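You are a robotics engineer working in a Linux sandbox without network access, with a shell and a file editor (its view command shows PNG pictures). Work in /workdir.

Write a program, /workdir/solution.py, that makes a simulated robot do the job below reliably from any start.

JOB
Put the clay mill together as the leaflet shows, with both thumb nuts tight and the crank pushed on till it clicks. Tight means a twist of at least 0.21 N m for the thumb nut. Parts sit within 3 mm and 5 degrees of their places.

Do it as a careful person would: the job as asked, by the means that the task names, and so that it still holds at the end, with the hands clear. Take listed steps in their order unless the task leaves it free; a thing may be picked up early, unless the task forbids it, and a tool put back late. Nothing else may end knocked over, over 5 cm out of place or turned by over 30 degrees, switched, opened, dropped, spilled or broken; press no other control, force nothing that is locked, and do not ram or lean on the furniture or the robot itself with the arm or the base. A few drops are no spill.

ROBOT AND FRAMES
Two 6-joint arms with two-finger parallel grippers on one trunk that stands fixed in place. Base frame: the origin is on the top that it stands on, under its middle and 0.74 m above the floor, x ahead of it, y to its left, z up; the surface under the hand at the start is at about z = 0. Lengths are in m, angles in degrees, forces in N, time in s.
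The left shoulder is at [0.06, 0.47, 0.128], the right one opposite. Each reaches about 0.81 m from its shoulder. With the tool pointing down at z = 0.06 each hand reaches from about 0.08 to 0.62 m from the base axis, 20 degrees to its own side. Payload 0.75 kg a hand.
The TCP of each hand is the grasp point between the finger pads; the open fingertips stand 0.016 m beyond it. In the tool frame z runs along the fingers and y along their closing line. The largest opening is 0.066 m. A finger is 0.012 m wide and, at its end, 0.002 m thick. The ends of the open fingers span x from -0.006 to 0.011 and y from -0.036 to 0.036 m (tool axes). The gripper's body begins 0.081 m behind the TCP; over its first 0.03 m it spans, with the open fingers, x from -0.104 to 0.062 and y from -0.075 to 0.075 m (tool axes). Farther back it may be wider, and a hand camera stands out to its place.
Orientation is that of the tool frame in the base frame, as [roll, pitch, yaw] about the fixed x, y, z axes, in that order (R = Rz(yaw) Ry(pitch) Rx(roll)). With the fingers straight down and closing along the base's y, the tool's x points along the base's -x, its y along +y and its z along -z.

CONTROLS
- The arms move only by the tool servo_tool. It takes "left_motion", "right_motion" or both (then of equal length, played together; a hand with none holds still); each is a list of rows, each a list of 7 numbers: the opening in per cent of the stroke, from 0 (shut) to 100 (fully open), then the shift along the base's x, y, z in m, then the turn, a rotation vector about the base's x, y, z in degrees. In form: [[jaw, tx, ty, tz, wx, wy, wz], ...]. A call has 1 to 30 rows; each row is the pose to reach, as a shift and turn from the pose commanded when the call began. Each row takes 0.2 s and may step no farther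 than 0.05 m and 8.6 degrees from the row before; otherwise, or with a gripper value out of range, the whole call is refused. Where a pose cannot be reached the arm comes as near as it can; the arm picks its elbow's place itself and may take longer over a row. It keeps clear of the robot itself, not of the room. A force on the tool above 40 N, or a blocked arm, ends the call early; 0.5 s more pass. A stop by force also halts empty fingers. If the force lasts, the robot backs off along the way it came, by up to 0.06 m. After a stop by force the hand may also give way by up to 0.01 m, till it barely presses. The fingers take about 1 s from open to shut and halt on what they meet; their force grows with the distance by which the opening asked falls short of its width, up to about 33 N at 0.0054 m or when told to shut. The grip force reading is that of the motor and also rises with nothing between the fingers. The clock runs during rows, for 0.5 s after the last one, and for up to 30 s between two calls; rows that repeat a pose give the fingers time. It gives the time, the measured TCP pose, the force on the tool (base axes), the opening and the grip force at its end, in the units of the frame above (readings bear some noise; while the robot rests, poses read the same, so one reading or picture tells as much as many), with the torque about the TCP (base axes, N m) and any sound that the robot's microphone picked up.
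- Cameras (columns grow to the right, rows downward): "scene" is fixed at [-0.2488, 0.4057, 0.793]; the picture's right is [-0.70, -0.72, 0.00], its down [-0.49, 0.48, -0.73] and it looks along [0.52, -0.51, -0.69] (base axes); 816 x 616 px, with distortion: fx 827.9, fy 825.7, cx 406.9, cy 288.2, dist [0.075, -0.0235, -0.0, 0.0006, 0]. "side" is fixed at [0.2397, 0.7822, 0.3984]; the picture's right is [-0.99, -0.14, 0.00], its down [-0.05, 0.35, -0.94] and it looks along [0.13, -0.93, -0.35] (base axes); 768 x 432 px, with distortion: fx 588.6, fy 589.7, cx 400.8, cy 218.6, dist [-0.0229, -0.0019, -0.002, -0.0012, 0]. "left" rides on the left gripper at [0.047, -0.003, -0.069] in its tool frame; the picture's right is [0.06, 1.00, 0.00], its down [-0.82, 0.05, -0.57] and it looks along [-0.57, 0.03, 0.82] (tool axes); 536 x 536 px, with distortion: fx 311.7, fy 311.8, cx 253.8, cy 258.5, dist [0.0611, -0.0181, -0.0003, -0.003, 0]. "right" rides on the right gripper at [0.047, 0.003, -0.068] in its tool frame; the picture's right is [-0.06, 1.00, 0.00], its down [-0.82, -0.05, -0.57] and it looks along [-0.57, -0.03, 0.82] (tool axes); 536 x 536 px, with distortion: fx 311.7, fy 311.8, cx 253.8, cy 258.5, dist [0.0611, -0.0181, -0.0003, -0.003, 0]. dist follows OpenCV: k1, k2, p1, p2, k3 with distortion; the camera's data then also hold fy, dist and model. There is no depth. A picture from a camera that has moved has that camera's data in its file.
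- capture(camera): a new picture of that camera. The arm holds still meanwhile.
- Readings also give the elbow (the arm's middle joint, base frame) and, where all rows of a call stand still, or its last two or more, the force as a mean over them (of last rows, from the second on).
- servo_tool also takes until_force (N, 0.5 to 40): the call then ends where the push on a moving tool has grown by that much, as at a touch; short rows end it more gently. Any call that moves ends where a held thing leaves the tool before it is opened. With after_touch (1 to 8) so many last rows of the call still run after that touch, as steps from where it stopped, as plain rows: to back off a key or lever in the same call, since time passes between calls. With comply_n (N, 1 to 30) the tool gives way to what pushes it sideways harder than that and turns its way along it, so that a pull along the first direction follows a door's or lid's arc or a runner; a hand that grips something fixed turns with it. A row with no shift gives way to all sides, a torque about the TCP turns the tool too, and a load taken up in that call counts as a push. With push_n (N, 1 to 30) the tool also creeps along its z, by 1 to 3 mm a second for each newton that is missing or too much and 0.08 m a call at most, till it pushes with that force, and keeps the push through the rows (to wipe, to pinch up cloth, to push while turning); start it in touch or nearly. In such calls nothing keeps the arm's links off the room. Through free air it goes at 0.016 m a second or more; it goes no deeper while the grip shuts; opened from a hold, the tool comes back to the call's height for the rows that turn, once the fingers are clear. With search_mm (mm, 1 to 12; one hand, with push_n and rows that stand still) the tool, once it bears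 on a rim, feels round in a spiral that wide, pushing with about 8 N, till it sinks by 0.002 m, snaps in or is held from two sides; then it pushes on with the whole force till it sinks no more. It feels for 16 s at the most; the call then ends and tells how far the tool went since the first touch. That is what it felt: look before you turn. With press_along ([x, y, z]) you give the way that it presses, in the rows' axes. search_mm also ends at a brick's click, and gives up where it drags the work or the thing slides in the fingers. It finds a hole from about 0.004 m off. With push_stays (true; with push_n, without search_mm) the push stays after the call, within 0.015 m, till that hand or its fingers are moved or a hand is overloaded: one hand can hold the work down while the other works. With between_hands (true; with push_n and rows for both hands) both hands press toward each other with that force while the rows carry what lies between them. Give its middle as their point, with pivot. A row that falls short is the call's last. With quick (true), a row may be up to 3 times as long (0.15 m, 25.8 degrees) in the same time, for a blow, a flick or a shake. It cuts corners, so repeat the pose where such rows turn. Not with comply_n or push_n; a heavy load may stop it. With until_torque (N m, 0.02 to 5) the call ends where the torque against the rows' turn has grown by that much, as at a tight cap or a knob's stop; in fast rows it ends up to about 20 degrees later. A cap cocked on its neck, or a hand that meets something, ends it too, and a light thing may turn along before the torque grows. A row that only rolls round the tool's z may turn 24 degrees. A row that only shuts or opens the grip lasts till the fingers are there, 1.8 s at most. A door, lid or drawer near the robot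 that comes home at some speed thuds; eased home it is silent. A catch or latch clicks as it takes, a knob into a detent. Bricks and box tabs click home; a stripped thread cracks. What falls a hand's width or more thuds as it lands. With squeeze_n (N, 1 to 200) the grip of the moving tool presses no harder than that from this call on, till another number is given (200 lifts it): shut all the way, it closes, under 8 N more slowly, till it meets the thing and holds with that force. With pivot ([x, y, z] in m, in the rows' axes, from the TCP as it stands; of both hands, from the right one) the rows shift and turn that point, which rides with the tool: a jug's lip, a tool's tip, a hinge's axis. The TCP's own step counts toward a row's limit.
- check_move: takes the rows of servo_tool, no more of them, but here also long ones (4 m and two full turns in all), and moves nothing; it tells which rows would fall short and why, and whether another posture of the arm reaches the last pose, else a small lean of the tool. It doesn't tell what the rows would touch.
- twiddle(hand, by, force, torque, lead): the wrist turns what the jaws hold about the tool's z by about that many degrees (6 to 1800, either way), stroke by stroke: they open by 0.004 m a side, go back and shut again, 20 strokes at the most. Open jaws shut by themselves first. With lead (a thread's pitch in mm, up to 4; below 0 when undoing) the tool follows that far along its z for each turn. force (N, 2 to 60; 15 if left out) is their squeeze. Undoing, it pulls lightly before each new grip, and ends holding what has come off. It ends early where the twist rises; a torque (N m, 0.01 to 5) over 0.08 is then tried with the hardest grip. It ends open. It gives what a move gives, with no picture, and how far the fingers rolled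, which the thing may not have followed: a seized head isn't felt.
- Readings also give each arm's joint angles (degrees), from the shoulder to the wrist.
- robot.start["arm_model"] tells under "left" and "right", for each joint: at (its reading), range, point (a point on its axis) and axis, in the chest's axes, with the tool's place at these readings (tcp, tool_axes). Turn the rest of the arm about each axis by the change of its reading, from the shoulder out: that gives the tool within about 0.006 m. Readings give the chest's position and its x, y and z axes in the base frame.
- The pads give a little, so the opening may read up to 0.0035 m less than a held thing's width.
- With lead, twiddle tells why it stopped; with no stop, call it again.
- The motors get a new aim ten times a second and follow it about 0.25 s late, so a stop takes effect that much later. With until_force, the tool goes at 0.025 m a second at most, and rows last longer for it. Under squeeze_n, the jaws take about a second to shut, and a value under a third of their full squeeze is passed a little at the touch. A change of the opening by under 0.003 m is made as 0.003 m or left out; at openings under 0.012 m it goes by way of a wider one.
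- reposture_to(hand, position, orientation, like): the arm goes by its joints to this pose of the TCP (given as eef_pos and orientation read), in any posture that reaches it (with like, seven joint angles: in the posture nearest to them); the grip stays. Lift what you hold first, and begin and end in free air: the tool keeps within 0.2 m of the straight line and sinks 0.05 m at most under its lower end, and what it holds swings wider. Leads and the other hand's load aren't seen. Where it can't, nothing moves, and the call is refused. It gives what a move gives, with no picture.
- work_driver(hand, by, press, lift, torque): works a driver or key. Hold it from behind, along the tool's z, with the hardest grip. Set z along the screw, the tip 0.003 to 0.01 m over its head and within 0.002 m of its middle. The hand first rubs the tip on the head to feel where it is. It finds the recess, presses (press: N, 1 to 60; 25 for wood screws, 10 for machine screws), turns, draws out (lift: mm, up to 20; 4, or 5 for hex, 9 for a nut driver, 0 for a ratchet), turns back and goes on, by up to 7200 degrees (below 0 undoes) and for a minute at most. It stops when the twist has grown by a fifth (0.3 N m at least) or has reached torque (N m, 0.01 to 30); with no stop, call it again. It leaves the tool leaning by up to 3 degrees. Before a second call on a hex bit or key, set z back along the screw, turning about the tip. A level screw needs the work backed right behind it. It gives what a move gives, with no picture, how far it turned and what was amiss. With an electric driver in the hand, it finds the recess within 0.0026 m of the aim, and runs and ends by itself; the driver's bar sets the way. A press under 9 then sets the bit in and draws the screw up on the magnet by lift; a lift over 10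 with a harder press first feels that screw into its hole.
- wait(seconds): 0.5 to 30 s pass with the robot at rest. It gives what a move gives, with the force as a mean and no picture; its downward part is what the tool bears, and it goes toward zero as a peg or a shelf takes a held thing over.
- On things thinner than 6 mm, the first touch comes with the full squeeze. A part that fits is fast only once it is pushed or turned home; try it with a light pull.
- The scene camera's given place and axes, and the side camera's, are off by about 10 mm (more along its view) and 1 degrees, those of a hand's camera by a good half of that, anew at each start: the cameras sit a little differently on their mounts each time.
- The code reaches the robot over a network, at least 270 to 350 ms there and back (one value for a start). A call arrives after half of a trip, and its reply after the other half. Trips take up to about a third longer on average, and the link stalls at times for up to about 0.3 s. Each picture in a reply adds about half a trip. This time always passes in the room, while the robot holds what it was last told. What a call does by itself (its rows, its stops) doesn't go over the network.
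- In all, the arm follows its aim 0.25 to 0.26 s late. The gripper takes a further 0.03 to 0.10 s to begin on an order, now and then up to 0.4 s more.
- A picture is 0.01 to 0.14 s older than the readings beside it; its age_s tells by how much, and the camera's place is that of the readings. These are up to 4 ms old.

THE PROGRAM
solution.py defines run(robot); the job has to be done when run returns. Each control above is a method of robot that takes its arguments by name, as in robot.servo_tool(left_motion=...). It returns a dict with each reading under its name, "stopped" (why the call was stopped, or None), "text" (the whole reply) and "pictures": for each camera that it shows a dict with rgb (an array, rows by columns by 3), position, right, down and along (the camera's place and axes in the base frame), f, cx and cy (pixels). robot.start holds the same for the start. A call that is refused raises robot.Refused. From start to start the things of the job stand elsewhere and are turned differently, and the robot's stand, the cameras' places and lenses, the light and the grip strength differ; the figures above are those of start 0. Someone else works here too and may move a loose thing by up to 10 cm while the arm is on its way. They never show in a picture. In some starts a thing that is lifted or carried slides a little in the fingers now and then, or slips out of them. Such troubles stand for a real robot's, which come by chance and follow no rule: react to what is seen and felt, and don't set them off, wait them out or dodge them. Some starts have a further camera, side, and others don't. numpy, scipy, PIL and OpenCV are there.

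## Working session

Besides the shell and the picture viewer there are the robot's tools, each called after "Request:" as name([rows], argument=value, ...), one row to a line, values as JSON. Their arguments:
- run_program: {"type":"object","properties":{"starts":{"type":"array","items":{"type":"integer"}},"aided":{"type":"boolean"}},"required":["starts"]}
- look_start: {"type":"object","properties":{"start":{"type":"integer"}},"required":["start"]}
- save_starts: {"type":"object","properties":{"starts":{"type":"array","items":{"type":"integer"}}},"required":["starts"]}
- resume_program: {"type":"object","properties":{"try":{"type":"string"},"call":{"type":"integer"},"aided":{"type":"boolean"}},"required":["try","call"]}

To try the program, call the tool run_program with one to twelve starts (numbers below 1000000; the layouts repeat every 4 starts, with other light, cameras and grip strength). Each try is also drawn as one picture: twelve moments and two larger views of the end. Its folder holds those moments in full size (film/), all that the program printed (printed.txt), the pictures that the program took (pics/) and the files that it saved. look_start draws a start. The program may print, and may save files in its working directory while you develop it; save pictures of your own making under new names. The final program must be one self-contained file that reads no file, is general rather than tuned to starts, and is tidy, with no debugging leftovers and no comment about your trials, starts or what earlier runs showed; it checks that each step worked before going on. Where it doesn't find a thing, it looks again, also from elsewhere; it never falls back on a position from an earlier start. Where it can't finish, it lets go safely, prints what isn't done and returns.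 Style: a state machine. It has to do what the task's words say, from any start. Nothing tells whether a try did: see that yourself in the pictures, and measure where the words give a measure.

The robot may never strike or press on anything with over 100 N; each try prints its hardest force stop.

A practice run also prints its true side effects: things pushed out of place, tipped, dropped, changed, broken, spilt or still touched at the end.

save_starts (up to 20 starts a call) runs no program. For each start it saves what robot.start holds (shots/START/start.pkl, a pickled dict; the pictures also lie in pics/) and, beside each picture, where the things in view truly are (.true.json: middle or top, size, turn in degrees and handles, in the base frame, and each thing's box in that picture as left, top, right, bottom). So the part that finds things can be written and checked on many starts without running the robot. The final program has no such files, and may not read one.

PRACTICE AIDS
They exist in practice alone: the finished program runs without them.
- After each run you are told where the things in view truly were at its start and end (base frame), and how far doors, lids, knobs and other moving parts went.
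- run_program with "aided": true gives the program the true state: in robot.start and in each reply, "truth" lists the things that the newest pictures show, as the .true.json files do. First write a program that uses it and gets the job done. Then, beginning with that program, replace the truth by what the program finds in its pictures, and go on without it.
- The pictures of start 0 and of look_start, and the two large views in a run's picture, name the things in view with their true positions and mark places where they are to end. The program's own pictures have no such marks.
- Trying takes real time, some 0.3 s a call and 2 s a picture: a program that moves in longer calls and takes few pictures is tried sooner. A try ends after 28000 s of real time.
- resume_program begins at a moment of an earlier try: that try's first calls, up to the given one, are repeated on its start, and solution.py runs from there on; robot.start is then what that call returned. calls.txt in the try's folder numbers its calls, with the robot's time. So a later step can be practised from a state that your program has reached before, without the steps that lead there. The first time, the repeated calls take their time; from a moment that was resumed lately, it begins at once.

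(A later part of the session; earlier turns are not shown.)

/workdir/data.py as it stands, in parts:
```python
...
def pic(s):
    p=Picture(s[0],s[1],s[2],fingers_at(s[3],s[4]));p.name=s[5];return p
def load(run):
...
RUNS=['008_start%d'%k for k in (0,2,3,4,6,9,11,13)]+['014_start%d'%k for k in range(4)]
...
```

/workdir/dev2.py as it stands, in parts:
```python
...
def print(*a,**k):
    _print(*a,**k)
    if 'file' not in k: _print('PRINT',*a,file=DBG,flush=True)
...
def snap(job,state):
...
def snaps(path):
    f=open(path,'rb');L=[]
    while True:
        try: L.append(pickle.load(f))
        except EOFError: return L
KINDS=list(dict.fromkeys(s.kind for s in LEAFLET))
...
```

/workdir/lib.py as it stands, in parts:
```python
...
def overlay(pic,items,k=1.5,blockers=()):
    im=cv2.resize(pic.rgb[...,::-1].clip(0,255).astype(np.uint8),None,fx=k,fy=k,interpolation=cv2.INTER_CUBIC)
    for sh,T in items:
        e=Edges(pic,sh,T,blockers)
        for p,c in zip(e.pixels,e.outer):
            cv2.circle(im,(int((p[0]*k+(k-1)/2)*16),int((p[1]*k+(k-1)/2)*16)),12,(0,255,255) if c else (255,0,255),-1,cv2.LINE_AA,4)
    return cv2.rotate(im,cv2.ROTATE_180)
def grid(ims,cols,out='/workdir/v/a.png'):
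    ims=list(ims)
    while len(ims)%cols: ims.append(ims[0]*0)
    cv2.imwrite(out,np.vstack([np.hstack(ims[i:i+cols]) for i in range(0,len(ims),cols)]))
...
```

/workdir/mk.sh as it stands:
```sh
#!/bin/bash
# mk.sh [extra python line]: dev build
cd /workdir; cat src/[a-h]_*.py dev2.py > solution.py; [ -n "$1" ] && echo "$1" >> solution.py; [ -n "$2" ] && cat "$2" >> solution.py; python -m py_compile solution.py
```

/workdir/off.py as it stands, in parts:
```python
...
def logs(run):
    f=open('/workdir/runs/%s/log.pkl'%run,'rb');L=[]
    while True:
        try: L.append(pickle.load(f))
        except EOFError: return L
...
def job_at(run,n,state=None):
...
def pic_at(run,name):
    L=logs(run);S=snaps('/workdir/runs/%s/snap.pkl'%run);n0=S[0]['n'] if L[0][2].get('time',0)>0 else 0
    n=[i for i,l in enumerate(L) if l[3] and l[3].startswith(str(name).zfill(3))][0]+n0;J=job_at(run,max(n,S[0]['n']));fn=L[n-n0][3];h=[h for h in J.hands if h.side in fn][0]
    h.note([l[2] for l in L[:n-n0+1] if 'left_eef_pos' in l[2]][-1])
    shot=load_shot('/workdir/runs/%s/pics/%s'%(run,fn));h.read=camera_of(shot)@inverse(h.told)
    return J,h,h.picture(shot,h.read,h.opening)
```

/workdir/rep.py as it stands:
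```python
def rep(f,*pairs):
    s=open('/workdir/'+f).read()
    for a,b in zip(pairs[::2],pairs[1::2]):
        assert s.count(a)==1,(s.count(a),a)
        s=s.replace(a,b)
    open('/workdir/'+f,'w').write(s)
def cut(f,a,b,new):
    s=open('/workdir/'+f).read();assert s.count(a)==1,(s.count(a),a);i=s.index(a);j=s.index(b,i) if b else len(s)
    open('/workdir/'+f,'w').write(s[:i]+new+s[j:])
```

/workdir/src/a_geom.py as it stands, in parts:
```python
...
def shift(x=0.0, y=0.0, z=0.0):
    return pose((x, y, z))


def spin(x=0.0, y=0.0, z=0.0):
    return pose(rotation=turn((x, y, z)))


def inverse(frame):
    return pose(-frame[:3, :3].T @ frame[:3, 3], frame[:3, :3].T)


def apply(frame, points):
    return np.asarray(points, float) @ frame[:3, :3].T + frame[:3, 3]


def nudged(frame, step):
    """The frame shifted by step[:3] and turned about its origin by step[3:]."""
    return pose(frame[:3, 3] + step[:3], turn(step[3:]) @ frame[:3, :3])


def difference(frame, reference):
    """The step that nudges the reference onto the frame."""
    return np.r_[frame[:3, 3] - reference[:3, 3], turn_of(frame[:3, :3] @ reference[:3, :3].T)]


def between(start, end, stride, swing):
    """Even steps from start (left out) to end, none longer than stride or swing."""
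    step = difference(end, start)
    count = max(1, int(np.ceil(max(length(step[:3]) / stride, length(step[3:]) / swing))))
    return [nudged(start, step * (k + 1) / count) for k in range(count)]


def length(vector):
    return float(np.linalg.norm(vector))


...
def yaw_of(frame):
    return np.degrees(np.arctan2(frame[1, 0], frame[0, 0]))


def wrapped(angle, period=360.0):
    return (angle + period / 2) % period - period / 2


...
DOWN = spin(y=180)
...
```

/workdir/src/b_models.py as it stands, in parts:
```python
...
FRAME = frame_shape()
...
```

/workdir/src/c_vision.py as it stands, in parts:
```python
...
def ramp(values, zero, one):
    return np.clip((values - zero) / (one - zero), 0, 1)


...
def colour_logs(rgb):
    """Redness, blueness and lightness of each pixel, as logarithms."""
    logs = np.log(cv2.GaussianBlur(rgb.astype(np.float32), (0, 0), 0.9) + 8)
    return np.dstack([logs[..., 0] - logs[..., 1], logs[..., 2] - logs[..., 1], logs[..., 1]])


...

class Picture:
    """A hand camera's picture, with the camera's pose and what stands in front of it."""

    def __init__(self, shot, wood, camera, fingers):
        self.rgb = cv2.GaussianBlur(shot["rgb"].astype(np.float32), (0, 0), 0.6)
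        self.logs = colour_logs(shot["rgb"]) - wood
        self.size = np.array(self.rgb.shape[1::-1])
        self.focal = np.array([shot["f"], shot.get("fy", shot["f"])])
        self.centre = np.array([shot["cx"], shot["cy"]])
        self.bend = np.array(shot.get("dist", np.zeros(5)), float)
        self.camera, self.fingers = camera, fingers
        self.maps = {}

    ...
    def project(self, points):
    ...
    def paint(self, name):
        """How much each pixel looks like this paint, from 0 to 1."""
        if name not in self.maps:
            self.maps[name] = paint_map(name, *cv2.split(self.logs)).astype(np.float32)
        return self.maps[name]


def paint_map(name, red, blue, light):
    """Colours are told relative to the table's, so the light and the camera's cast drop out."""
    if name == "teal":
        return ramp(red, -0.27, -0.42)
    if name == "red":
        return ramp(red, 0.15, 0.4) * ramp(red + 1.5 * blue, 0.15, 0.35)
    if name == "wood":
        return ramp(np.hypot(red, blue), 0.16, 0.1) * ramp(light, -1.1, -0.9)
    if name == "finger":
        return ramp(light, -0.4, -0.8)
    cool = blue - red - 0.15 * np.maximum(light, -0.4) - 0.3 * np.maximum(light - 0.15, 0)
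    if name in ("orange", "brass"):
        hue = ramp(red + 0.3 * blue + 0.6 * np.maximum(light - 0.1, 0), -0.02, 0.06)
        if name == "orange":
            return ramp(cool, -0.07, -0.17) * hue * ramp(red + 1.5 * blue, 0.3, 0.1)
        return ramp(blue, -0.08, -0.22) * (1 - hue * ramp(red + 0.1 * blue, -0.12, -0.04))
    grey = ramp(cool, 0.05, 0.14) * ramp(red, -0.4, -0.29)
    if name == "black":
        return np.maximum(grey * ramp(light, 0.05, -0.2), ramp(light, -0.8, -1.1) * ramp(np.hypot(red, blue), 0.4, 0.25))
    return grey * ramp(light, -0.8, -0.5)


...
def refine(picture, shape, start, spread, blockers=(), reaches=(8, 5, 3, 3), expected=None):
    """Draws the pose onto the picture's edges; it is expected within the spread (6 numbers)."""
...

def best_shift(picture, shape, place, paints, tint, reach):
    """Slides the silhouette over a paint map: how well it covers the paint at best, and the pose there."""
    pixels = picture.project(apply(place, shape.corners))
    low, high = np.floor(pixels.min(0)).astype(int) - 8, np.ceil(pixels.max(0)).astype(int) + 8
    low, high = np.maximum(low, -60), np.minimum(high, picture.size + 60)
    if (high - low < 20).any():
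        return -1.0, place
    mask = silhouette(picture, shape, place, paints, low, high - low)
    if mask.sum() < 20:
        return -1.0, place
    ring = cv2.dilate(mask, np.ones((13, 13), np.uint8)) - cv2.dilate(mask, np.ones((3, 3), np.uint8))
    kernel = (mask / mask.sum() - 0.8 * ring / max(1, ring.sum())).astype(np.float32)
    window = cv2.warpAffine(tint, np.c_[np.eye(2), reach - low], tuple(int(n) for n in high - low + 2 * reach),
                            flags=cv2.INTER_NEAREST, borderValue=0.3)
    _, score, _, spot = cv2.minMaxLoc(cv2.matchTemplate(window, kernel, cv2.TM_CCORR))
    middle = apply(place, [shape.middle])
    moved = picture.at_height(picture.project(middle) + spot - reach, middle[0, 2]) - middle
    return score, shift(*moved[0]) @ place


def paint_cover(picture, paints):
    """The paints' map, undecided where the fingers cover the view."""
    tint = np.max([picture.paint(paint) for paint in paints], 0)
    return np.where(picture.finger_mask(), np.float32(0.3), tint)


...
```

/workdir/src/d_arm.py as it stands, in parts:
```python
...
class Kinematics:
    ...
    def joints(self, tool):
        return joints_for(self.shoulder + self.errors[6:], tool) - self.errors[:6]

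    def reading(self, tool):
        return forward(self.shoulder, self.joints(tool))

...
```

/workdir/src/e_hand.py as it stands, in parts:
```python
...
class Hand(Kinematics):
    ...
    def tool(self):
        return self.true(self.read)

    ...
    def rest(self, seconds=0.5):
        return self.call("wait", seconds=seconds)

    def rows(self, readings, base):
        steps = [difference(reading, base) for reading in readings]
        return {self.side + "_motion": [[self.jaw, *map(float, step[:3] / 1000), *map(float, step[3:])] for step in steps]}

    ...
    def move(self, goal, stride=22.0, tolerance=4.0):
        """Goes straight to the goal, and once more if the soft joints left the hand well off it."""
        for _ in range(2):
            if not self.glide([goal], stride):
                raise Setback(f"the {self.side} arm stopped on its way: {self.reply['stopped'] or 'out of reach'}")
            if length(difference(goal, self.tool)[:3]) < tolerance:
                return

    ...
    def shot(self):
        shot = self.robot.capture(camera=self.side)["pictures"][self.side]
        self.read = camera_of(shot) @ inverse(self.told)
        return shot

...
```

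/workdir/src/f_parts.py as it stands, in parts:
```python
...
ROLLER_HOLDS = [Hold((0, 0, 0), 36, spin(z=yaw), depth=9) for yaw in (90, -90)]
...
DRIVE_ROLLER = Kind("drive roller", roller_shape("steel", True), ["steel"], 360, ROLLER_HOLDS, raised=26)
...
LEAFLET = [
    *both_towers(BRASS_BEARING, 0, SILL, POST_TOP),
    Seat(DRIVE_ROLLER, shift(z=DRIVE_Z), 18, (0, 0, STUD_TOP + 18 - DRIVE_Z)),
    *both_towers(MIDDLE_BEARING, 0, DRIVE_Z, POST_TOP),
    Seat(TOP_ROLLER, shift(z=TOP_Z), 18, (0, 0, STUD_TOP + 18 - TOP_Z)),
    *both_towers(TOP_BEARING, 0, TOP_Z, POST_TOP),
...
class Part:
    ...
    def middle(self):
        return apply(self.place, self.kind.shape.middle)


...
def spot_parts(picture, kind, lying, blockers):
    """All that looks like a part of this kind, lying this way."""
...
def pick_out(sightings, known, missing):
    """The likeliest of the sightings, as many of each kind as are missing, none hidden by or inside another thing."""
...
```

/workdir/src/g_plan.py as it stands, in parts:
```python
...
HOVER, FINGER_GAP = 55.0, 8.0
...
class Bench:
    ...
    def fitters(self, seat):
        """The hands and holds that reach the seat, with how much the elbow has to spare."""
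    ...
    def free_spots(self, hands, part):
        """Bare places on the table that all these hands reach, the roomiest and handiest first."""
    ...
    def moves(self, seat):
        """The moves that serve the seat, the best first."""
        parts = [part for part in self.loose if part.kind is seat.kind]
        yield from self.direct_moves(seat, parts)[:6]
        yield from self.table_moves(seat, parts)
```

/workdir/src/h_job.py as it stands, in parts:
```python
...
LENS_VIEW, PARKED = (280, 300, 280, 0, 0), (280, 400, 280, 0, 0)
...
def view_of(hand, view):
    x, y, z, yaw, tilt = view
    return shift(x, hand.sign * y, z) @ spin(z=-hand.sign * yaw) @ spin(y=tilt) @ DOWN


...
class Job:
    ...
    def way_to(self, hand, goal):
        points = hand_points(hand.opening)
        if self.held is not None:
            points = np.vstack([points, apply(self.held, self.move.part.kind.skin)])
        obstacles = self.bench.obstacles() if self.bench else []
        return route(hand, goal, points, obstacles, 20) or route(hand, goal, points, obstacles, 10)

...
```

View /workdir/v/a.png

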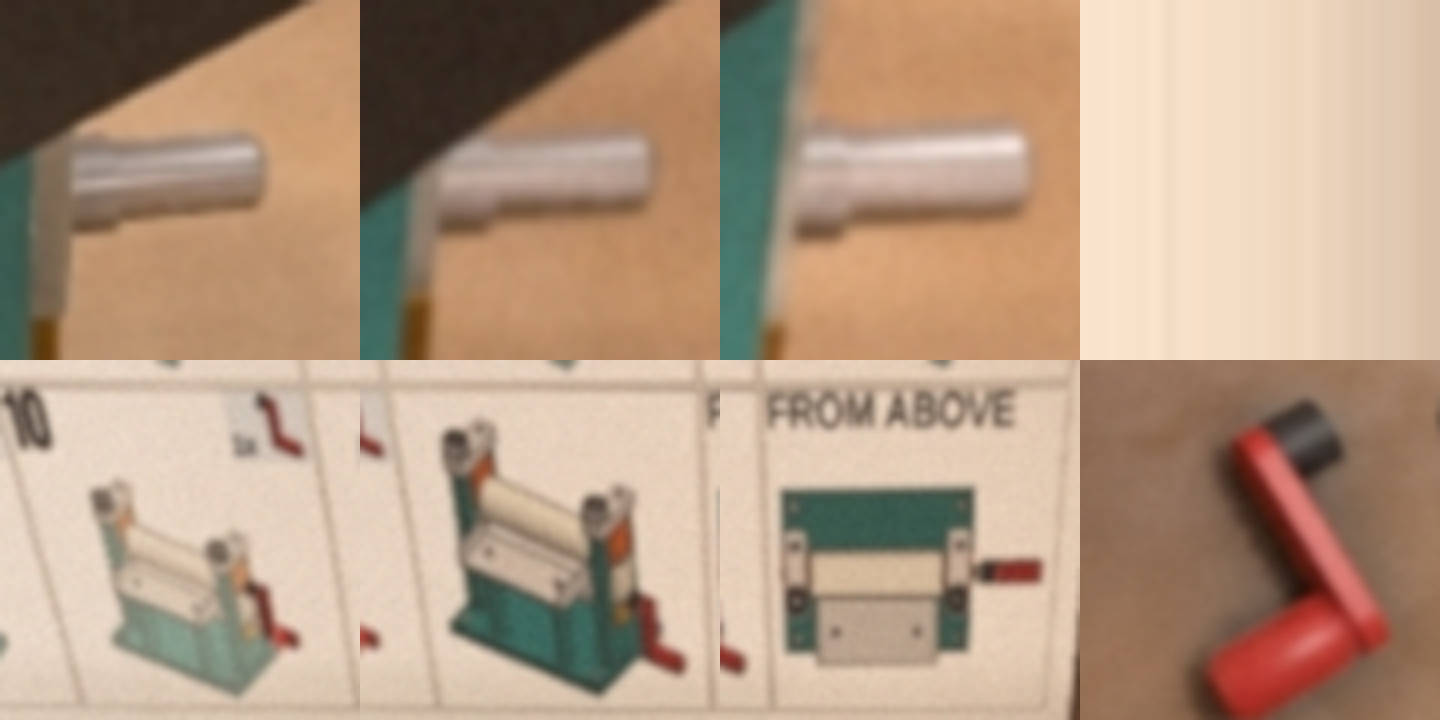

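```bash
cd /workdir && export OPENBLAS_NUM_THREADS=1 && cat > t10.py <<'E'
import pickle,numpy as np,cv2
X=pickle.load(open('X.pkl','rb'))
def hist(x,y,title):
    H=np.histogram2d(y,x,bins=100,range=[[-1,1],[-.4,.6]])[0][::-1];H=np.log1p(H);im=cv2.applyColorMap((H/H.max()*255).astype(np.uint8),cv2.COLORMAP_INFERNO)
    im=cv2.resize(im,(340,340),interpolation=cv2.INTER_NEAREST)
    for k in range(0,11): cv2.line(im,(34*k,0),(34*k,340),(90,90,90) if k!=4 else (0,200,0));cv2.line(im,(0,34*k),(340,34*k),(90,90,90) if k!=5 else (0,200,0))
    cv2.putText(im,title,(4,14),0,0.5,(255,255,255));return im
cv2.imwrite('v/a.png',np.vstack([np.hstack([hist(a[:,o+1]-a[:,o],a[:,o+2],k+(' local' if o else ' global')) for k,a in X.items()]) for o in (0,3)]))
from scipy.optimize import minimize
def fit(F,name):
    P=np.vstack([X['white'],X['steel'],X['roller']]);N=X['wood'];A=F(P);B=F(N)
    one=lambda Z:np.c_[Z,np.ones(len(Z))];A=one(A);B=one(B)
    f=lambda w:np.logaddexp(0,-A@w).mean()+np.logaddexp(0,B@w).mean()
    w=minimize(f,np.zeros(A.shape[1])).x;print(name,w.round(1),round(f(w),3),'recall',[round(float((one(F(X[k]))@w>0).mean()),3) for k in X])
    print('    by run wood',np.round([(one(F(N[N[:,6]==r]))@w>0).mean() for r in range(12)],2),'white',np.round([(one(F(X['white'][X['white'][:,6]==r]))@w>0).mean() for r in range(12)],2))
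fit(lambda a:(a[:,1]-a[:,0]-0.15*np.maximum(a[:,2],-.4)-.3*np.maximum(a[:,2]-.15,0))[:,None],'old')
fit(lambda a:a[:,:3],'global');fit(lambda a:a[:,3:6],'local');fit(lambda a:a[:,:6],'both')
fit(lambda a:np.c_[a[:,3:6],np.maximum(a[:,5],0)],'local+')
fit(lambda a:np.c_[a[:,:6],np.maximum(a[:,5],0),np.maximum(a[:,2],0)],'both+')
E
python t10.py
```

```text
old [29.2 -2.4] 0.437 recall [0.037, 0.936, 0.923, 0.881]
    by run wood [0.03 0.03 0.05 0.04 0.07 0.03 0.04 0.03 0.04 0.04 0.03 0.03] white [0.8  0.92 1.   0.99 0.99 0.88 1.   0.98 0.82 1.   0.94 0.99]
global [-37.4  14.9  -4.7  -2.6] 0.411 recall [0.027, 0.959, 0.914, 0.844]
    by run wood [0.02 0.03 0.04 0.02 0.06 0.03 0.03 0.02 0.02 0.03 0.02 0.03] white [0.9  0.94 1.   0.99 0.99 0.88 1.   0.96 0.91 1.   0.96 0.99]
local [-39.1  18.   -5.1  -2.5] 0.402 recall [0.019, 0.92, 0.928, 0.891]
    by run wood [0.01 0.03 0.03 0.01 0.02 0.02 0.02 0.02 0.01 0.02 0.02 0.02] white [0.81 0.86 0.98 0.98 0.99 0.87 0.96 0.95 0.83 0.99 0.92 0.96]
both [-38.3  -9.7  -3.9   3.3  30.6  -1.1  -2.8] 0.384 recall [0.021, 0.944, 0.927, 0.89]
    by run wood [0.01 0.03 0.03 0.01 0.03 0.02 0.03 0.02 0.01 0.02 0.02 0.03] white [0.85 0.94 0.99 0.98 0.98 0.87 0.99 0.97 0.86 1.   0.94 0.98]
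local+ [-27.9  16.5  -9.7  13.8  -3. ] 0.367 recall [0.023, 0.924, 0.947, 0.905]
    by run wood [0.01 0.03 0.03 0.01 0.03 0.03 0.03 0.02 0.01 0.03 0.02 0.03] white [0.81 0.96 0.96 0.96 0.98 0.84 0.95 0.94 0.83 0.96 0.97 0.94]
both+ [-47.  -16.    1.1  10.1  28.2  -7.9  19.1 -13.2  -2.6] 0.334 recall [0.021, 0.955, 0.939, 0.889]
    by run wood [0.01 0.03 0.03 0.01 0.02 0.02 0.03 0.02 0.01 0.02 0.02 0.03] white [0.88 0.99 0.99 0.98 0.98 0.89 0.98 0.97 0.87 0.98 1.   0.97]
```

View /workdir/v/a.png

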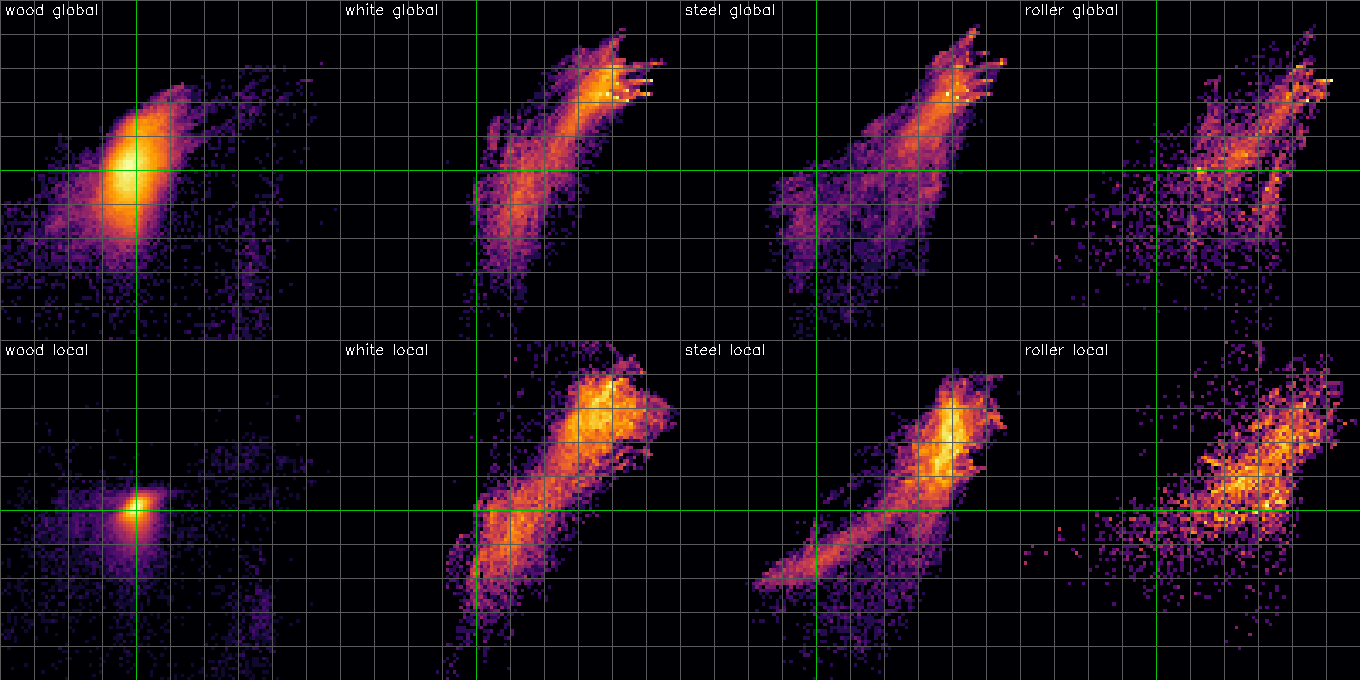

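```bash
cd /workdir && export OPENBLAS_NUM_THREADS=1 && python - <<'E'
from rep import *
f='src/c_vision.py'
rep(f,'''class Picture:
''','''def table_tones(logs):
    """The table's own colour all over a picture, as sun, lamps and shade tint it."""
    small = cv2.resize(logs, None, fx=0.25, fy=0.25, interpolation=cv2.INTER_AREA)
    red, blue, light = cv2.split(small)
    weight = wooden = (ramp(np.abs(blue - red - 0.2 * light), 0.16, 0.1) * ramp(np.abs(red + blue), 0.25, 0.15)
                       * ramp(light, -1.0, -0.7))
    for _ in range(4):
        tones = cv2.GaussianBlur(small * weight[..., None], (0, 0), 7) / (cv2.GaussianBlur(weight, (0, 0), 7)[..., None] + 0.01)
        red, blue, light = cv2.split(small - tones)
        weight = wooden * np.exp(-((blue - red) / 0.09) ** 2 - ((blue + red) / 0.12) ** 2 - (light / 0.35) ** 2)
    return cv2.resize(tones, logs.shape[1::-1])


class Picture:
''','''        self.logs = colour_logs(shot["rgb"]) - wood
''','''        self.logs = colour_logs(shot["rgb"]) - wood
        self.contrasts = self.logs - table_tones(self.logs)
''','paint_map(name, *cv2.split(self.logs))','paint_map(name, self.logs, self.contrasts)',
'''def paint_map(name, red, blue, light):
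    """Colours are told relative to the table's, so the light and the camera's cast drop out."""
''','''def paint_map(name, logs, contrasts):
    """Colours are told relative to the table's, so the light and the camera's cast drop out."""
    red, blue, light = cv2.split(logs)
''','''    return grey * ramp(light, -0.8, -0.5)
''','''    paler = contrasts[..., 1] - contrasts[..., 0] + 0.5 * np.maximum(contrasts[..., 2] - 0.1, 0)
    return np.maximum(ramp(cool, 0.1, 0.18), ramp(paler, 0.05, 0.13)) * ramp(red + blue, -0.4, -0.25) * ramp(light, -0.8, -0.5)
''','''def best_shift(''','''def seek(picture, shape, start, spread, blockers=(), reaches=(8, 5, 3, 3), good=0.8):
    """Like refine, but where the outline fits badly it starts anew from poses round about, as long as that helps."""
    best = refine(picture, shape, start, spread, blockers, reaches)
    steps = [size * spread[k] * np.eye(6)[k] for k in range(6) if spread[k] >= 1.5 for size in (-2.4, -1.2, 1.2, 2.4)]
    while best.support < good:
        other = max((refine(picture, shape, nudged(best.place, step), spread, blockers, reaches, start) for step in steps),
                    key=lambda fit: fit.support * min(1, fit.shown / max(best.shown, 0.01)), default=best)
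        if other.support * min(1, other.shown / max(best.shown, 0.01)) < best.support + 0.04:
            break
        best = other
    return best


def best_shift(''')
E
cat > t11.py <<'E'
from off import *
ims=[]
for run,n in (('014_start0',47),('014_start0',16),('014_start2',343),('014_start2',346),('014_start2',938),('014_start2',963)):
    J,h,p=pic_at(run,n)
    im=overlay(p,[],0.8);t=cv2.rotate(cv2.resize((p.paint('steel')*255).astype(np.uint8),im.shape[1::-1]),cv2.ROTATE_180)
    ims+=[im,np.dstack([t]*3)]
grid(ims,4)
E
python t11.py
```

```text
(no output)
```

View /workdir/v/a.png

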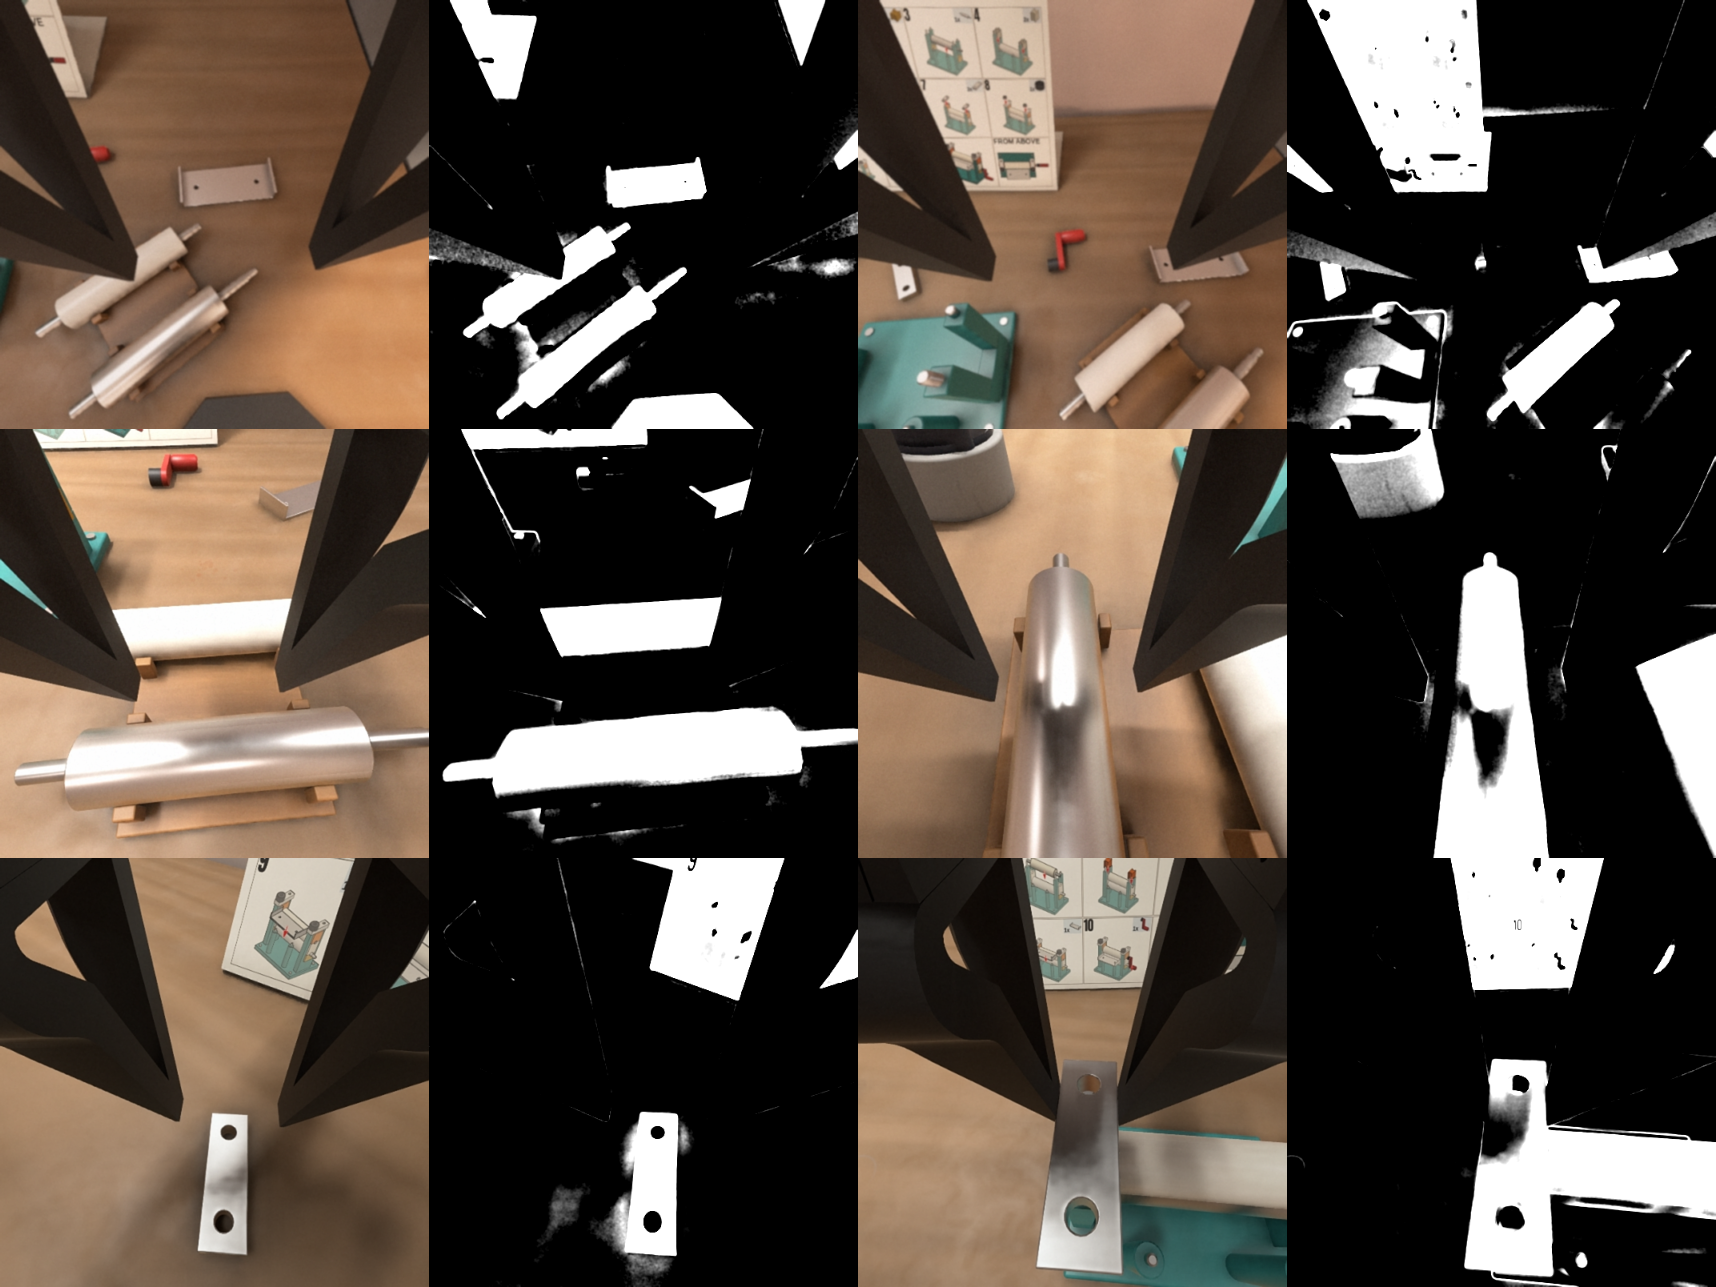

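```bash
cd /workdir && export OPENBLAS_NUM_THREADS=1 && python - <<'E'
from rep import *
rep('src/c_vision.py','''    return np.maximum(ramp(cool, 0.1, 0.18), ramp(paler, 0.05, 0.13)) * ramp(red + blue, -0.4, -0.25) * ramp(light, -0.8, -0.5)
''','''    pale = np.maximum(ramp(cool, 0.1, 0.18), ramp(paler, 0.05, 0.13))
    return pale * ramp(red + 0.3 * np.maximum(light, 0), -0.4, -0.29) * ramp(light, -0.8, -0.5)
''')
E
cat > ev1.py <<'E'
"survey evaluation: per kind the weakest true part's best score / views, and the best false score"
from data import *
from multiprocessing import Pool
def one(run):
    shots,F,T,per=load(run);t=time.process_time();S=[]
    for s in shots:
        p=pic(s)
        for k in KINDS:
            for q in spot_parts(p,k,k.lyings[0],[(FRAME,F)]): q.name=p.name;S.append(q)
    def err(q):
        e=[(length(q.middle[:2]-apply(t,q.kind.shape.middle)[:2]),min(abs(wrapped(yaw_of(q.place@y)-yaw_of(t))) for y in q.kind.symmetries),i) for i,(n,t) in enumerate(T) if n==q.kind.name]
        return min(e)
    good=lambda q:err(q)[0]<14 and err(q)[1]<15
    ch=pick_out(S,[(FRAME,F)],Counter(s.kind for s in LEAFLET))
    o='%s %.0fs '%(run[4:],time.process_time()-t)
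    for k in KINDS:
        best=min((sorted([q.score for q in S if q.kind is k and good(q) and err(q)[2]==i])[::-1]+[0,0])[:2] for i,(n,t) in enumerate(T) if n==k.name)
        o+=' %s %2.0f,%2.0f/%2.0f'%(k.name[:2]+k.name.split()[-1][0],100*best[0],100*best[1],100*max([q.score for q in S if q.kind is k and not good(q)],default=0))
    bad=[(q.kind.name,q.name,q.middle.round(),np.round(err(q)[:2]),round(q.score,2)) for q in ch if not good(q)]
    return o+(' n=%d %s'%(len(ch),bad) if bad or len(ch)<14 else '')
if __name__=='__main__':
    for o in Pool(2).imap(one,sys.argv[1:] or RUNS): print(o,flush=True)
E
time python ev1.py
```

```text
start0 46s  brb 90,84/29 drr  0, 0/39 mib 83,78/50 tor 77,71/ 7 tob 95,94/54 brb 69,69/56 thn 96,96/63 feg 65,65/34 crc 86,82/ 0 n=14 [('drive roller', '065_right', array([344., 478.,  26.]), array([885., 146.]), np.float64(0.37))]
start2 39s  brb 74,74/ 0 drr 59,59/76 mib 71,51/48 tor 73,62/45 tob 94,93/35 brb 86,73/54 thn 95,93/49 feg 92,92/46 crc 93,83/ 0
start3 47s  brb 85,79/46 drr 76,76/78 mib 85,81/46 tor 74,74/43 tob 93,86/53 brb 78,75/55 thn 95,95/38 feg 89,84/55 crc 90,86/ 0
start4 50s  brb 86,86/ 0 drr 45, 0/37 mib 85,85/59 tor 75,72/46 tob 94,93/36 brb 65,64/50 thn 95,95/54 feg 42,41/46 crc 85,78/ 0
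start6 49s  brb 83,82/ 0 drr  0, 0/41 mib 92,76/50 tor 78,77/27 tob 89,88/50 brb 75,67/47 thn 94,94/46 feg 95,94/37 crc 94,80/ 0 n=14 [('drive roller', '066_right', array([333., 556.,  26.]), array([824., 157.]), np.float64(0.41))]
start9 46s  brb 81,73/53 drr 94,75/33 mib 67,25/42 tor 91,78/43 tob 75,71/55 brb 78,77/53 thn 92,89/48 feg 90,88/44 crc 83,78/ 0
start11 35s  brb 82,78/49 drr 82,82/75 mib 86,85/49 tor 82,81/44 tob 94,94/62 brb 75,67/59 thn 95,95/41 feg 89,89/48 crc 87,86/ 0
start13 46s  brb 82,70/51 drr 87,60/49 mib 74,67/41 tor 88,77/47 tob 76,75/43 brb 65,61/56 thn 93,90/42 feg 90,89/47 crc 89,82/ 0
start0 66s  brb 85,83/32 drr 35,34/35 mib 91,87/57 tor 76,72/20 tob 97,97/41 brb 75,71/57 thn 96,95/63 feg 82,79/32 crc 83,83/ 0
start1 60s  brb 87,87/39 drr 99,57/63 mib 80,78/42 tor 87,70/41 tob 91,91/49 brb 77,76/55 thn 93,93/45 feg 88,88/47 crc 89,84/ 0
start2 53s  brb 82,82/ 0 drr 83,79/72 mib 82,82/47 tor 73,73/37 tob 95,94/41 brb 82,72/56 thn 95,92/50 feg 97,97/45 crc 85,80/ 0
start3 57s  brb 84,84/43 drr 100,67/80 mib 86,85/53 tor 77,76/44 tob 96,96/59 brb 87,87/53 thn 95,95/42 feg 90,88/45 crc 90,84/ 0
real	5m12.336s
user	9m56.676s
sys	0m1.010s
```

```bash
cd /workdir && export OPENBLAS_NUM_THREADS=1 && cat > t12.py <<'E'
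from data import *
ims=[]
for run in sys.argv[1:]:
    shots,F,T,per=load(run);t=[t for n,t in T if n=='drive roller'][0];k=DRIVE_ROLLER
    for s,mine in zip(shots,per):
        m=[x for x in mine if x[0]=='drive roller' and x[3]>0.45]
        if not m: continue
        p=pic(s);S=list(spot_parts(p,k,k.lyings[0],[(FRAME,F)]));cv=best_shift(p,k.shape,m[0][1],k.paints,paint_cover(p,k.paints),3)[0]
        print(run,p.name,'true support %.2f shown %.2f cover %.2f'%(*m[0][2:],cv),[(difference(q.place,t)[[0,1,5]].round().tolist(),round(float(q.score),2)) for q in S if length(q.middle-t[:3,3])<120])
        u=p.project(apply(t,[(0,0,0)]))[0];im=cv2.rotate(overlay(p,[(k.shape,m[0][1])],1.0),cv2.ROTATE_180);pm=np.dstack([(p.paint('steel')*255).astype(np.uint8)]*3)
        ims+=[cv2.getRectSubPix(x,(280,280),tuple(map(float,u))) for x in (im,pm)]
grid(ims[:24],6)
E
python t12.py 008_start6 008_start0 014_start0 008_start4
```

```text
008_start6 037_left true support 0.55 shown 0.89 cover 0.64 [([-10.0, -23.0, 176.0], 0.06), ([-9.0, -24.0, 177.0], 0.07)]
008_start6 050_right true support 0.64 shown 0.55 cover 0.63 [([81.0, 5.0, 0.0], 0.1)]
008_start0 029_left true support 0.41 shown 0.86 cover 0.38 []
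008_start0 050_right true support 0.37 shown 0.79 cover 0.52 [([67.0, 45.0, -0.0], 0.19), ([67.0, 45.0, -0.0], 0.19)]
014_start0 034_right true support 0.28 shown 0.51 cover 0.48 [([-1.0, 1.0, 0.0], 0.21)]
014_start0 042_right true support 0.46 shown 0.58 cover 0.64 [([68.0, 43.0, -0.0], 0.26), ([-4.0, -3.0, -4.0], 0.34)]
014_start0 047_right true support 0.30 shown 1.00 cover 0.80 [([-0.0, -0.0, -2.0], 0.35), ([67.0, 44.0, -2.0], 0.05)]
014_start0 066_left true support 0.47 shown 0.86 cover 0.39 []
008_start4 029_left true support 0.50 shown 0.86 cover 0.38 [([-44.0, -21.0, 114.0], 0.22)]
008_start4 037_left true support 0.43 shown 0.52 cover 0.29 []
008_start4 050_right true support 0.51 shown 0.87 cover 0.71 [([-1.0, -0.0, -0.0], 0.45), ([67.0, 45.0, -0.0], 0.17)]
```

View /workdir/v/a.png

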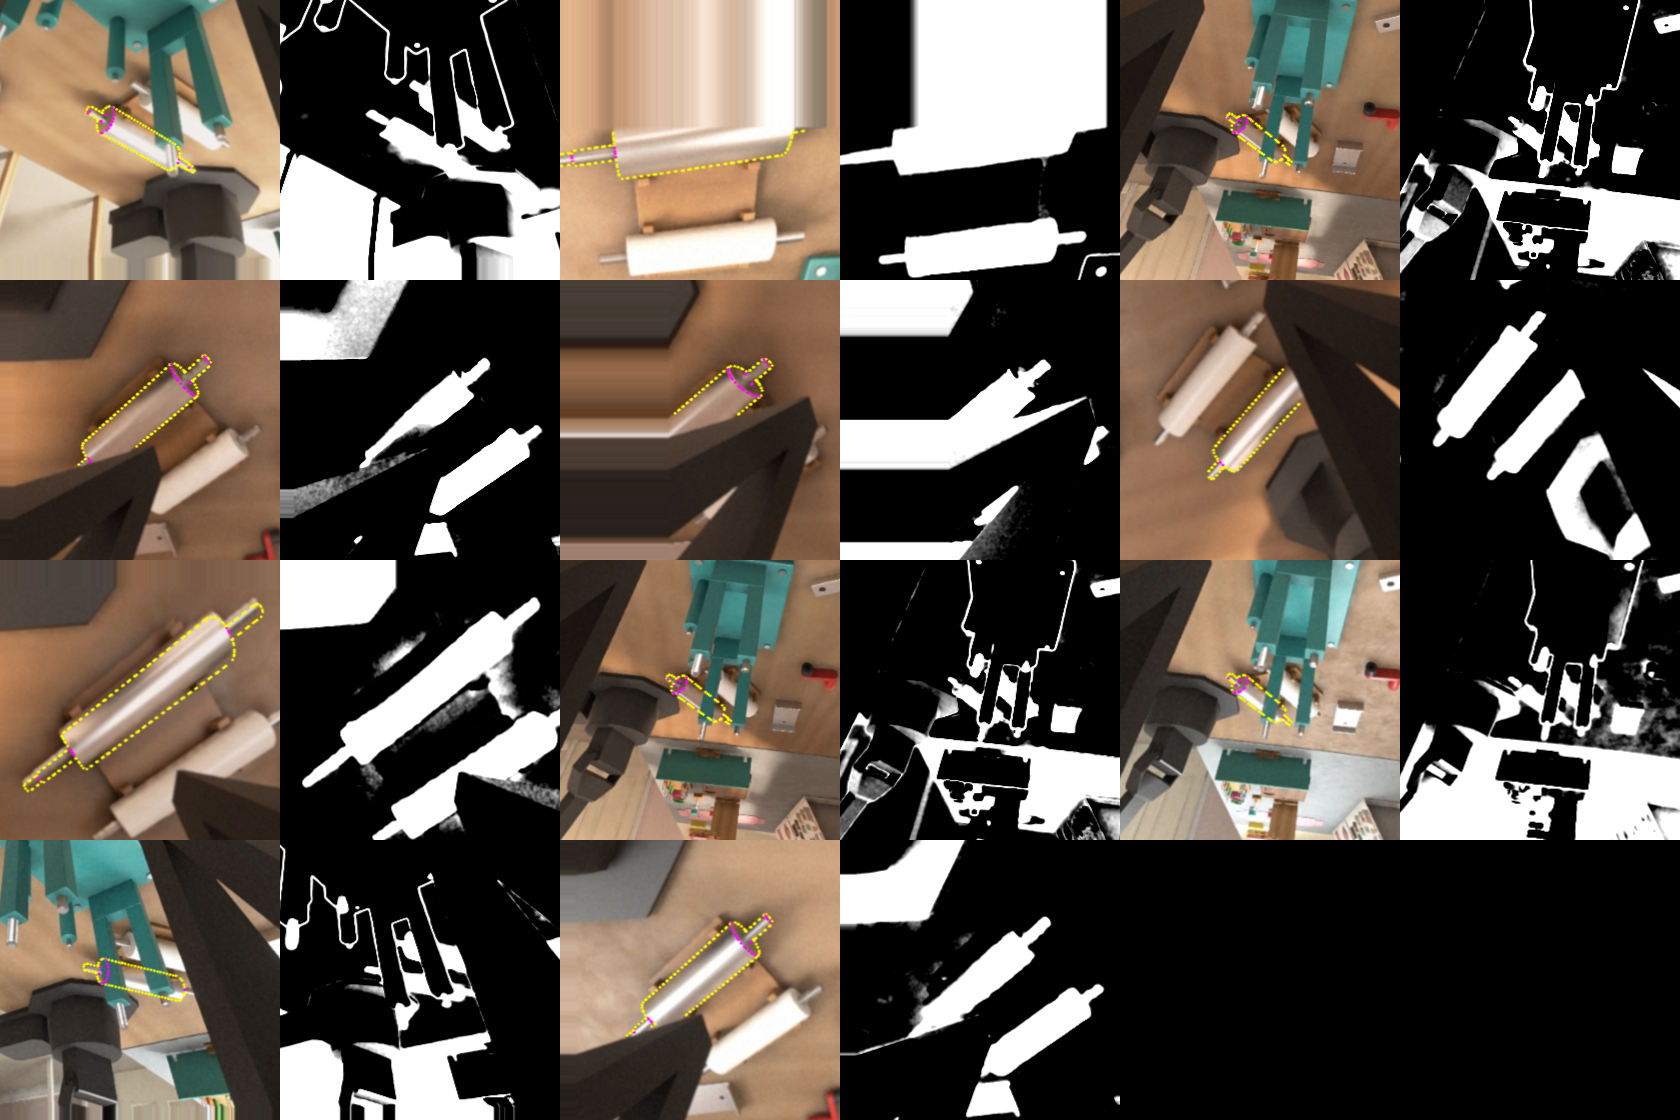

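```bash
cd /workdir && export OPENBLAS_NUM_THREADS=1 && sed -n 1,90p src/d_arm.py | sed -n '5,62p'; cat > t13.py <<'E'
from off import *
J=job_at('014_start0',425,'CHOOSE');L=J.L
print(J.hand.side,J.hand.tool[:3,3])
for m in J.bench.moves(J.todo[0]):
    h=m.hand;print(h.side,m.seat is not None,m.tool[:3,3].round(),round(yaw_of(m.tool@DOWN)),h.joints(m.tool).round(),m.ease)
    w=J.way_to(h,shift(z=HOVER)@m.tool);print('   ',w and [(x[:3,3].round(),round(yaw_of(x@DOWN))) for x in w])
import re
for l in [l for l in open('runs/014_start0/debug.txt') if '!!check' in l][:3]: print(l[:220])
E
python t13.py; cat > t14.py <<'E'
from off import *
S=snaps('runs/014_start3/snap.pkl');d=[d for d in S if d['state']=='SET_DOWN' and d['todo'][0]==12][0];J=job_at('014_start3',d['n'],'SET_DOWN')
m=J.move;print(len(m.spots),[s[:2,3] for s in m.spots[:12]],J.hand.tool[:3,3],difference(J.held,inverse(m.hold.tool)))
for s in m.spots[:3]: print(J.way_to(J.hand,shift(z=HOVER)@s@inverse(J.held)) is not None)
E
python t14.py; grep -A4 -m1 "PRINT Setback at feed guide" runs/014_start3/debug.txt | cut -c1-250
```

```text
# ---------------------------------------------------------------------------

UPPER_ARM, FOREARM, WRIST = np.array([59.4, 0.0, 300.0]), 300.0, 199.7
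JOINT_LOW, JOINT_HIGH = np.array([-170, -100, 20, -170, 10, -171]), np.array([170, 68, 170, 170, 123, 171])


def forward(shoulder, joints):
    return (shift(*shoulder) @ spin(z=joints[0]) @ spin(y=joints[1]) @ shift(*UPPER_ARM) @ spin(y=joints[2])
            @ shift(z=FOREARM) @ spin(z=joints[3]) @ spin(y=joints[4]) @ spin(z=joints[5]) @ shift(z=WRIST))


def joints_for(shoulder, tool):
    """Elbow up; beyond its reach the arm comes out straight, which the joint limits rule out."""
    wrist = tool[:3, 3] - WRIST * tool[:3, 2] - shoulder
    upper, span = length(UPPER_ARM), length(wrist)
    lean = np.degrees(np.arctan2(length(wrist[:2]), wrist[2]))
    at_shoulder, at_wrist = (np.degrees(np.arccos(np.clip((a * a + span * span - b * b) / (2 * a * span), -1, 1)))
                             for a, b in ((upper, FOREARM), (FOREARM, upper)))
    waist = np.degrees(np.arctan2(wrist[1], wrist[0]))
    lift = lean - at_shoulder - np.degrees(np.arctan2(UPPER_ARM[0], UPPER_ARM[2]))
    rest = inverse(spin(z=waist) @ spin(y=lean + at_wrist)) @ tool
    roll, pitch = np.degrees(np.arctan2(rest[1, 2], rest[0, 2])), np.degrees(np.arccos(np.clip(rest[2, 2], -1, 1)))
    twist = yaw_of(inverse(spin(z=roll) @ spin(y=pitch)) @ rest)
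    return np.array([waist, lift, lean + at_wrist - lift, roll, pitch, twist])


def reading_of(reply, side):
    angles = Rotation.from_euler("xyz", reply[side + "_orientation"], degrees=True)
    return pose(np.array(reply[side + "_eef_pos"]) * 1000, angles.as_matrix())


class Kinematics:
    """Turns an arm's readings into true poses and back."""

    ERROR_SPREAD = np.array([2.5] * 6 + [3.0, 3.0, 1.5])

    def __init__(self, start, side):
        chest = pose(np.array(start["chest position"]) * 1000, np.array(start["chest axes"]).T)
        self.shoulder = apply(chest, np.array(start["arm_model"][side]["point"][1]) * 1000)
        self.mount = inverse(reading_of(start, side)) @ camera_of(start["pictures"][side])
        self.errors = np.zeros(9)

    def true(self, reading, errors=None):
        errors = self.errors if errors is None else errors
        return forward(self.shoulder + errors[6:], joints_for(self.shoulder, reading) + errors[:6])

    def joints(self, tool):
        return joints_for(self.shoulder + self.errors[6:], tool) - self.errors[:6]

    def reading(self, tool):
        return forward(self.shoulder, self.joints(tool))

    def reaches(self, tool, spare=0.0):
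        joints = self.joints(tool)
        return bool(np.all(joints > JOINT_LOW + (0, 0, 10 + spare, 0, 0, 0)) and np.all(joints < JOINT_HIGH))


def fit_mount(kinematics, wood, shots):
right [ 259.72 -449.99  230.35]
right True [ 213. -390.   25.] 120 [ 27. -20. 153.   1.  48. -92.] 36.212073953785406
    [(array([ 213., -390.,   80.]), 120)]
right True [ 216. -396.   25.] -60 [ 25. -20. 153.   1.  48.  85.] 33.0130357923497
    [(array([ 216., -396.,   80.]), -60)]
right False [ 216. -396.   25.] -60 [ 25. -20. 153.   1.  48.  85.] 13.435458558993368
    [(array([ 216., -396.,   80.]), -60)]
right False [ 213. -390.   25.] 120 [ 27. -20. 153.   1.  48. -92.] 13.233896786546413
    [(array([ 213., -390.,   80.]), 120)]
   !!check  the arm would meet the robot's body; short by 0.039 m and 0.0 degrees; no clear posture reaches the last pose from here; it does with the tool turned by [-14.0, 4.0, 1.0] degrees about the base axes)

   !!check  the arm would meet the robot's body; short by 0.041 m and 0.0 degrees; no clear posture reaches the last pose from here; it does with the tool turned by [-7.0, 13.0, 0.0] degrees about the base axes)

   !!check  the arm would meet the robot's body; short by 0.041 m and 0.0 degrees; no clear posture reaches the last pose from here; it does with the tool turned by [-7.0, 13.0, 0.0] degrees about the base axes)

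0 [] [212.58 -72.54 128.57] [ 3.94 -2.79 -4.2   1.19  3.99  0.61]
PRINT Setback at feed guide, in INSERT: it doesn't go into its seat
RECOVER n=1190 t=3184 feed guide right
SET_DOWN n=1193 t=3190 feed guide right
PRINT Setback at feed guide, in SET_DOWN: there is no place to put it
RECOVER n=1193 t=3190 feed guide right
```

```bash
cd /workdir && export OPENBLAS_NUM_THREADS=1 && cat >> t14.py <<'E'
B=J.bench;print(B.bare.mean(),len(B.free_spots({J.hand},m.part)),[(h.side,round(s)) for h,_,s in B.fitters(J.todo[0])],[p.kind.name for p in B.loose])
for row in B.bare.reshape(51,-1)[::-2,::-2]: print(''.join('.' if b else '#' for b in row))
print([(s[:2,3]) for s in B.free_spots({J.hand},m.part)[:5]],[s[:2,3] for s in B.free_spots(set(J.hands),m.part)[:5]])
E
python t14.py; cat > ex9.py <<'E'
import re
def run(robot):
    job=Job(robot);h=job.hands[0];h.rest();h.move(view_of(h,PARKED))
    def short(T):
        tools=[t for a,b in ((h.tool,shift(z=100)@T),(shift(z=100)@T,T)) for t in between(a,b,150,45)]
        r=robot.check_move(**h.rows([h.reading(t) for t in tools],h.read))
        m=re.findall(r'short by ([0-9.]+)',r['text']);return '%3.0f'%(1000*float(m[-1])) if m else '  .'
    tips=lambda x,y,z:shift(x,y,z)
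    for z in (25,60):
      for yaw in (0,45,90,135,180):
        print('z',z,'yaw',yaw,*[short(shift(60,-470,z)@spin(z=23)@shift(r)@spin(z=yaw-(20 if yaw==180 else 0))@DOWN) for r in (140,160,180,200,220,240)])
    for tilt in (0,8,15,22,30):
        print('tilt',tilt,*[short(shift(224+d,-400,26)@spin(z=33)@spin(y=tilt)@hold.tool) for hold in ROLLER_HOLDS for d in (0,-15,-30)])
    for yaw in (0,90,180,270):
        print('trunk',yaw,*[short(shift(r,-20,20)@spin(z=yaw)@DOWN) for r in (60,80,100,120,140)])
E
./mk.sh "" ex9.py
```

```text
0 [] [212.58 -72.54 128.57] [ 3.94 -2.79 -4.2   1.19  3.99  0.61]
0.8807912545549194 40 [('right', 13), ('right', 21), ('left', 21), ('left', 10)] ['crank']
..............######.....................................
..............#..........................................
.........................................................
.........................................................
....#..............................##....................
....#..............................#.....................
....#....................................................
....#....................................................
.........................................................
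.........................................................
.........................................................
###......................#########.......................
.........................#########..........#.#..........
.........................#########.......................
........................##########.......................
........................##########.......................
#.......................##########.......................
.........................#########.......................
.........................................................
.........................................................
...####...........................................####...
..######.........................................######..
#########.......................................#########
##########.....................................##########
##########.....................................##########
##########.....................................##########
[array([ 400., -300.]), array([ 400., -320.]), array([ 420., -300.]), array([ 420., -320.]), array([ 320., -240.])] []
```

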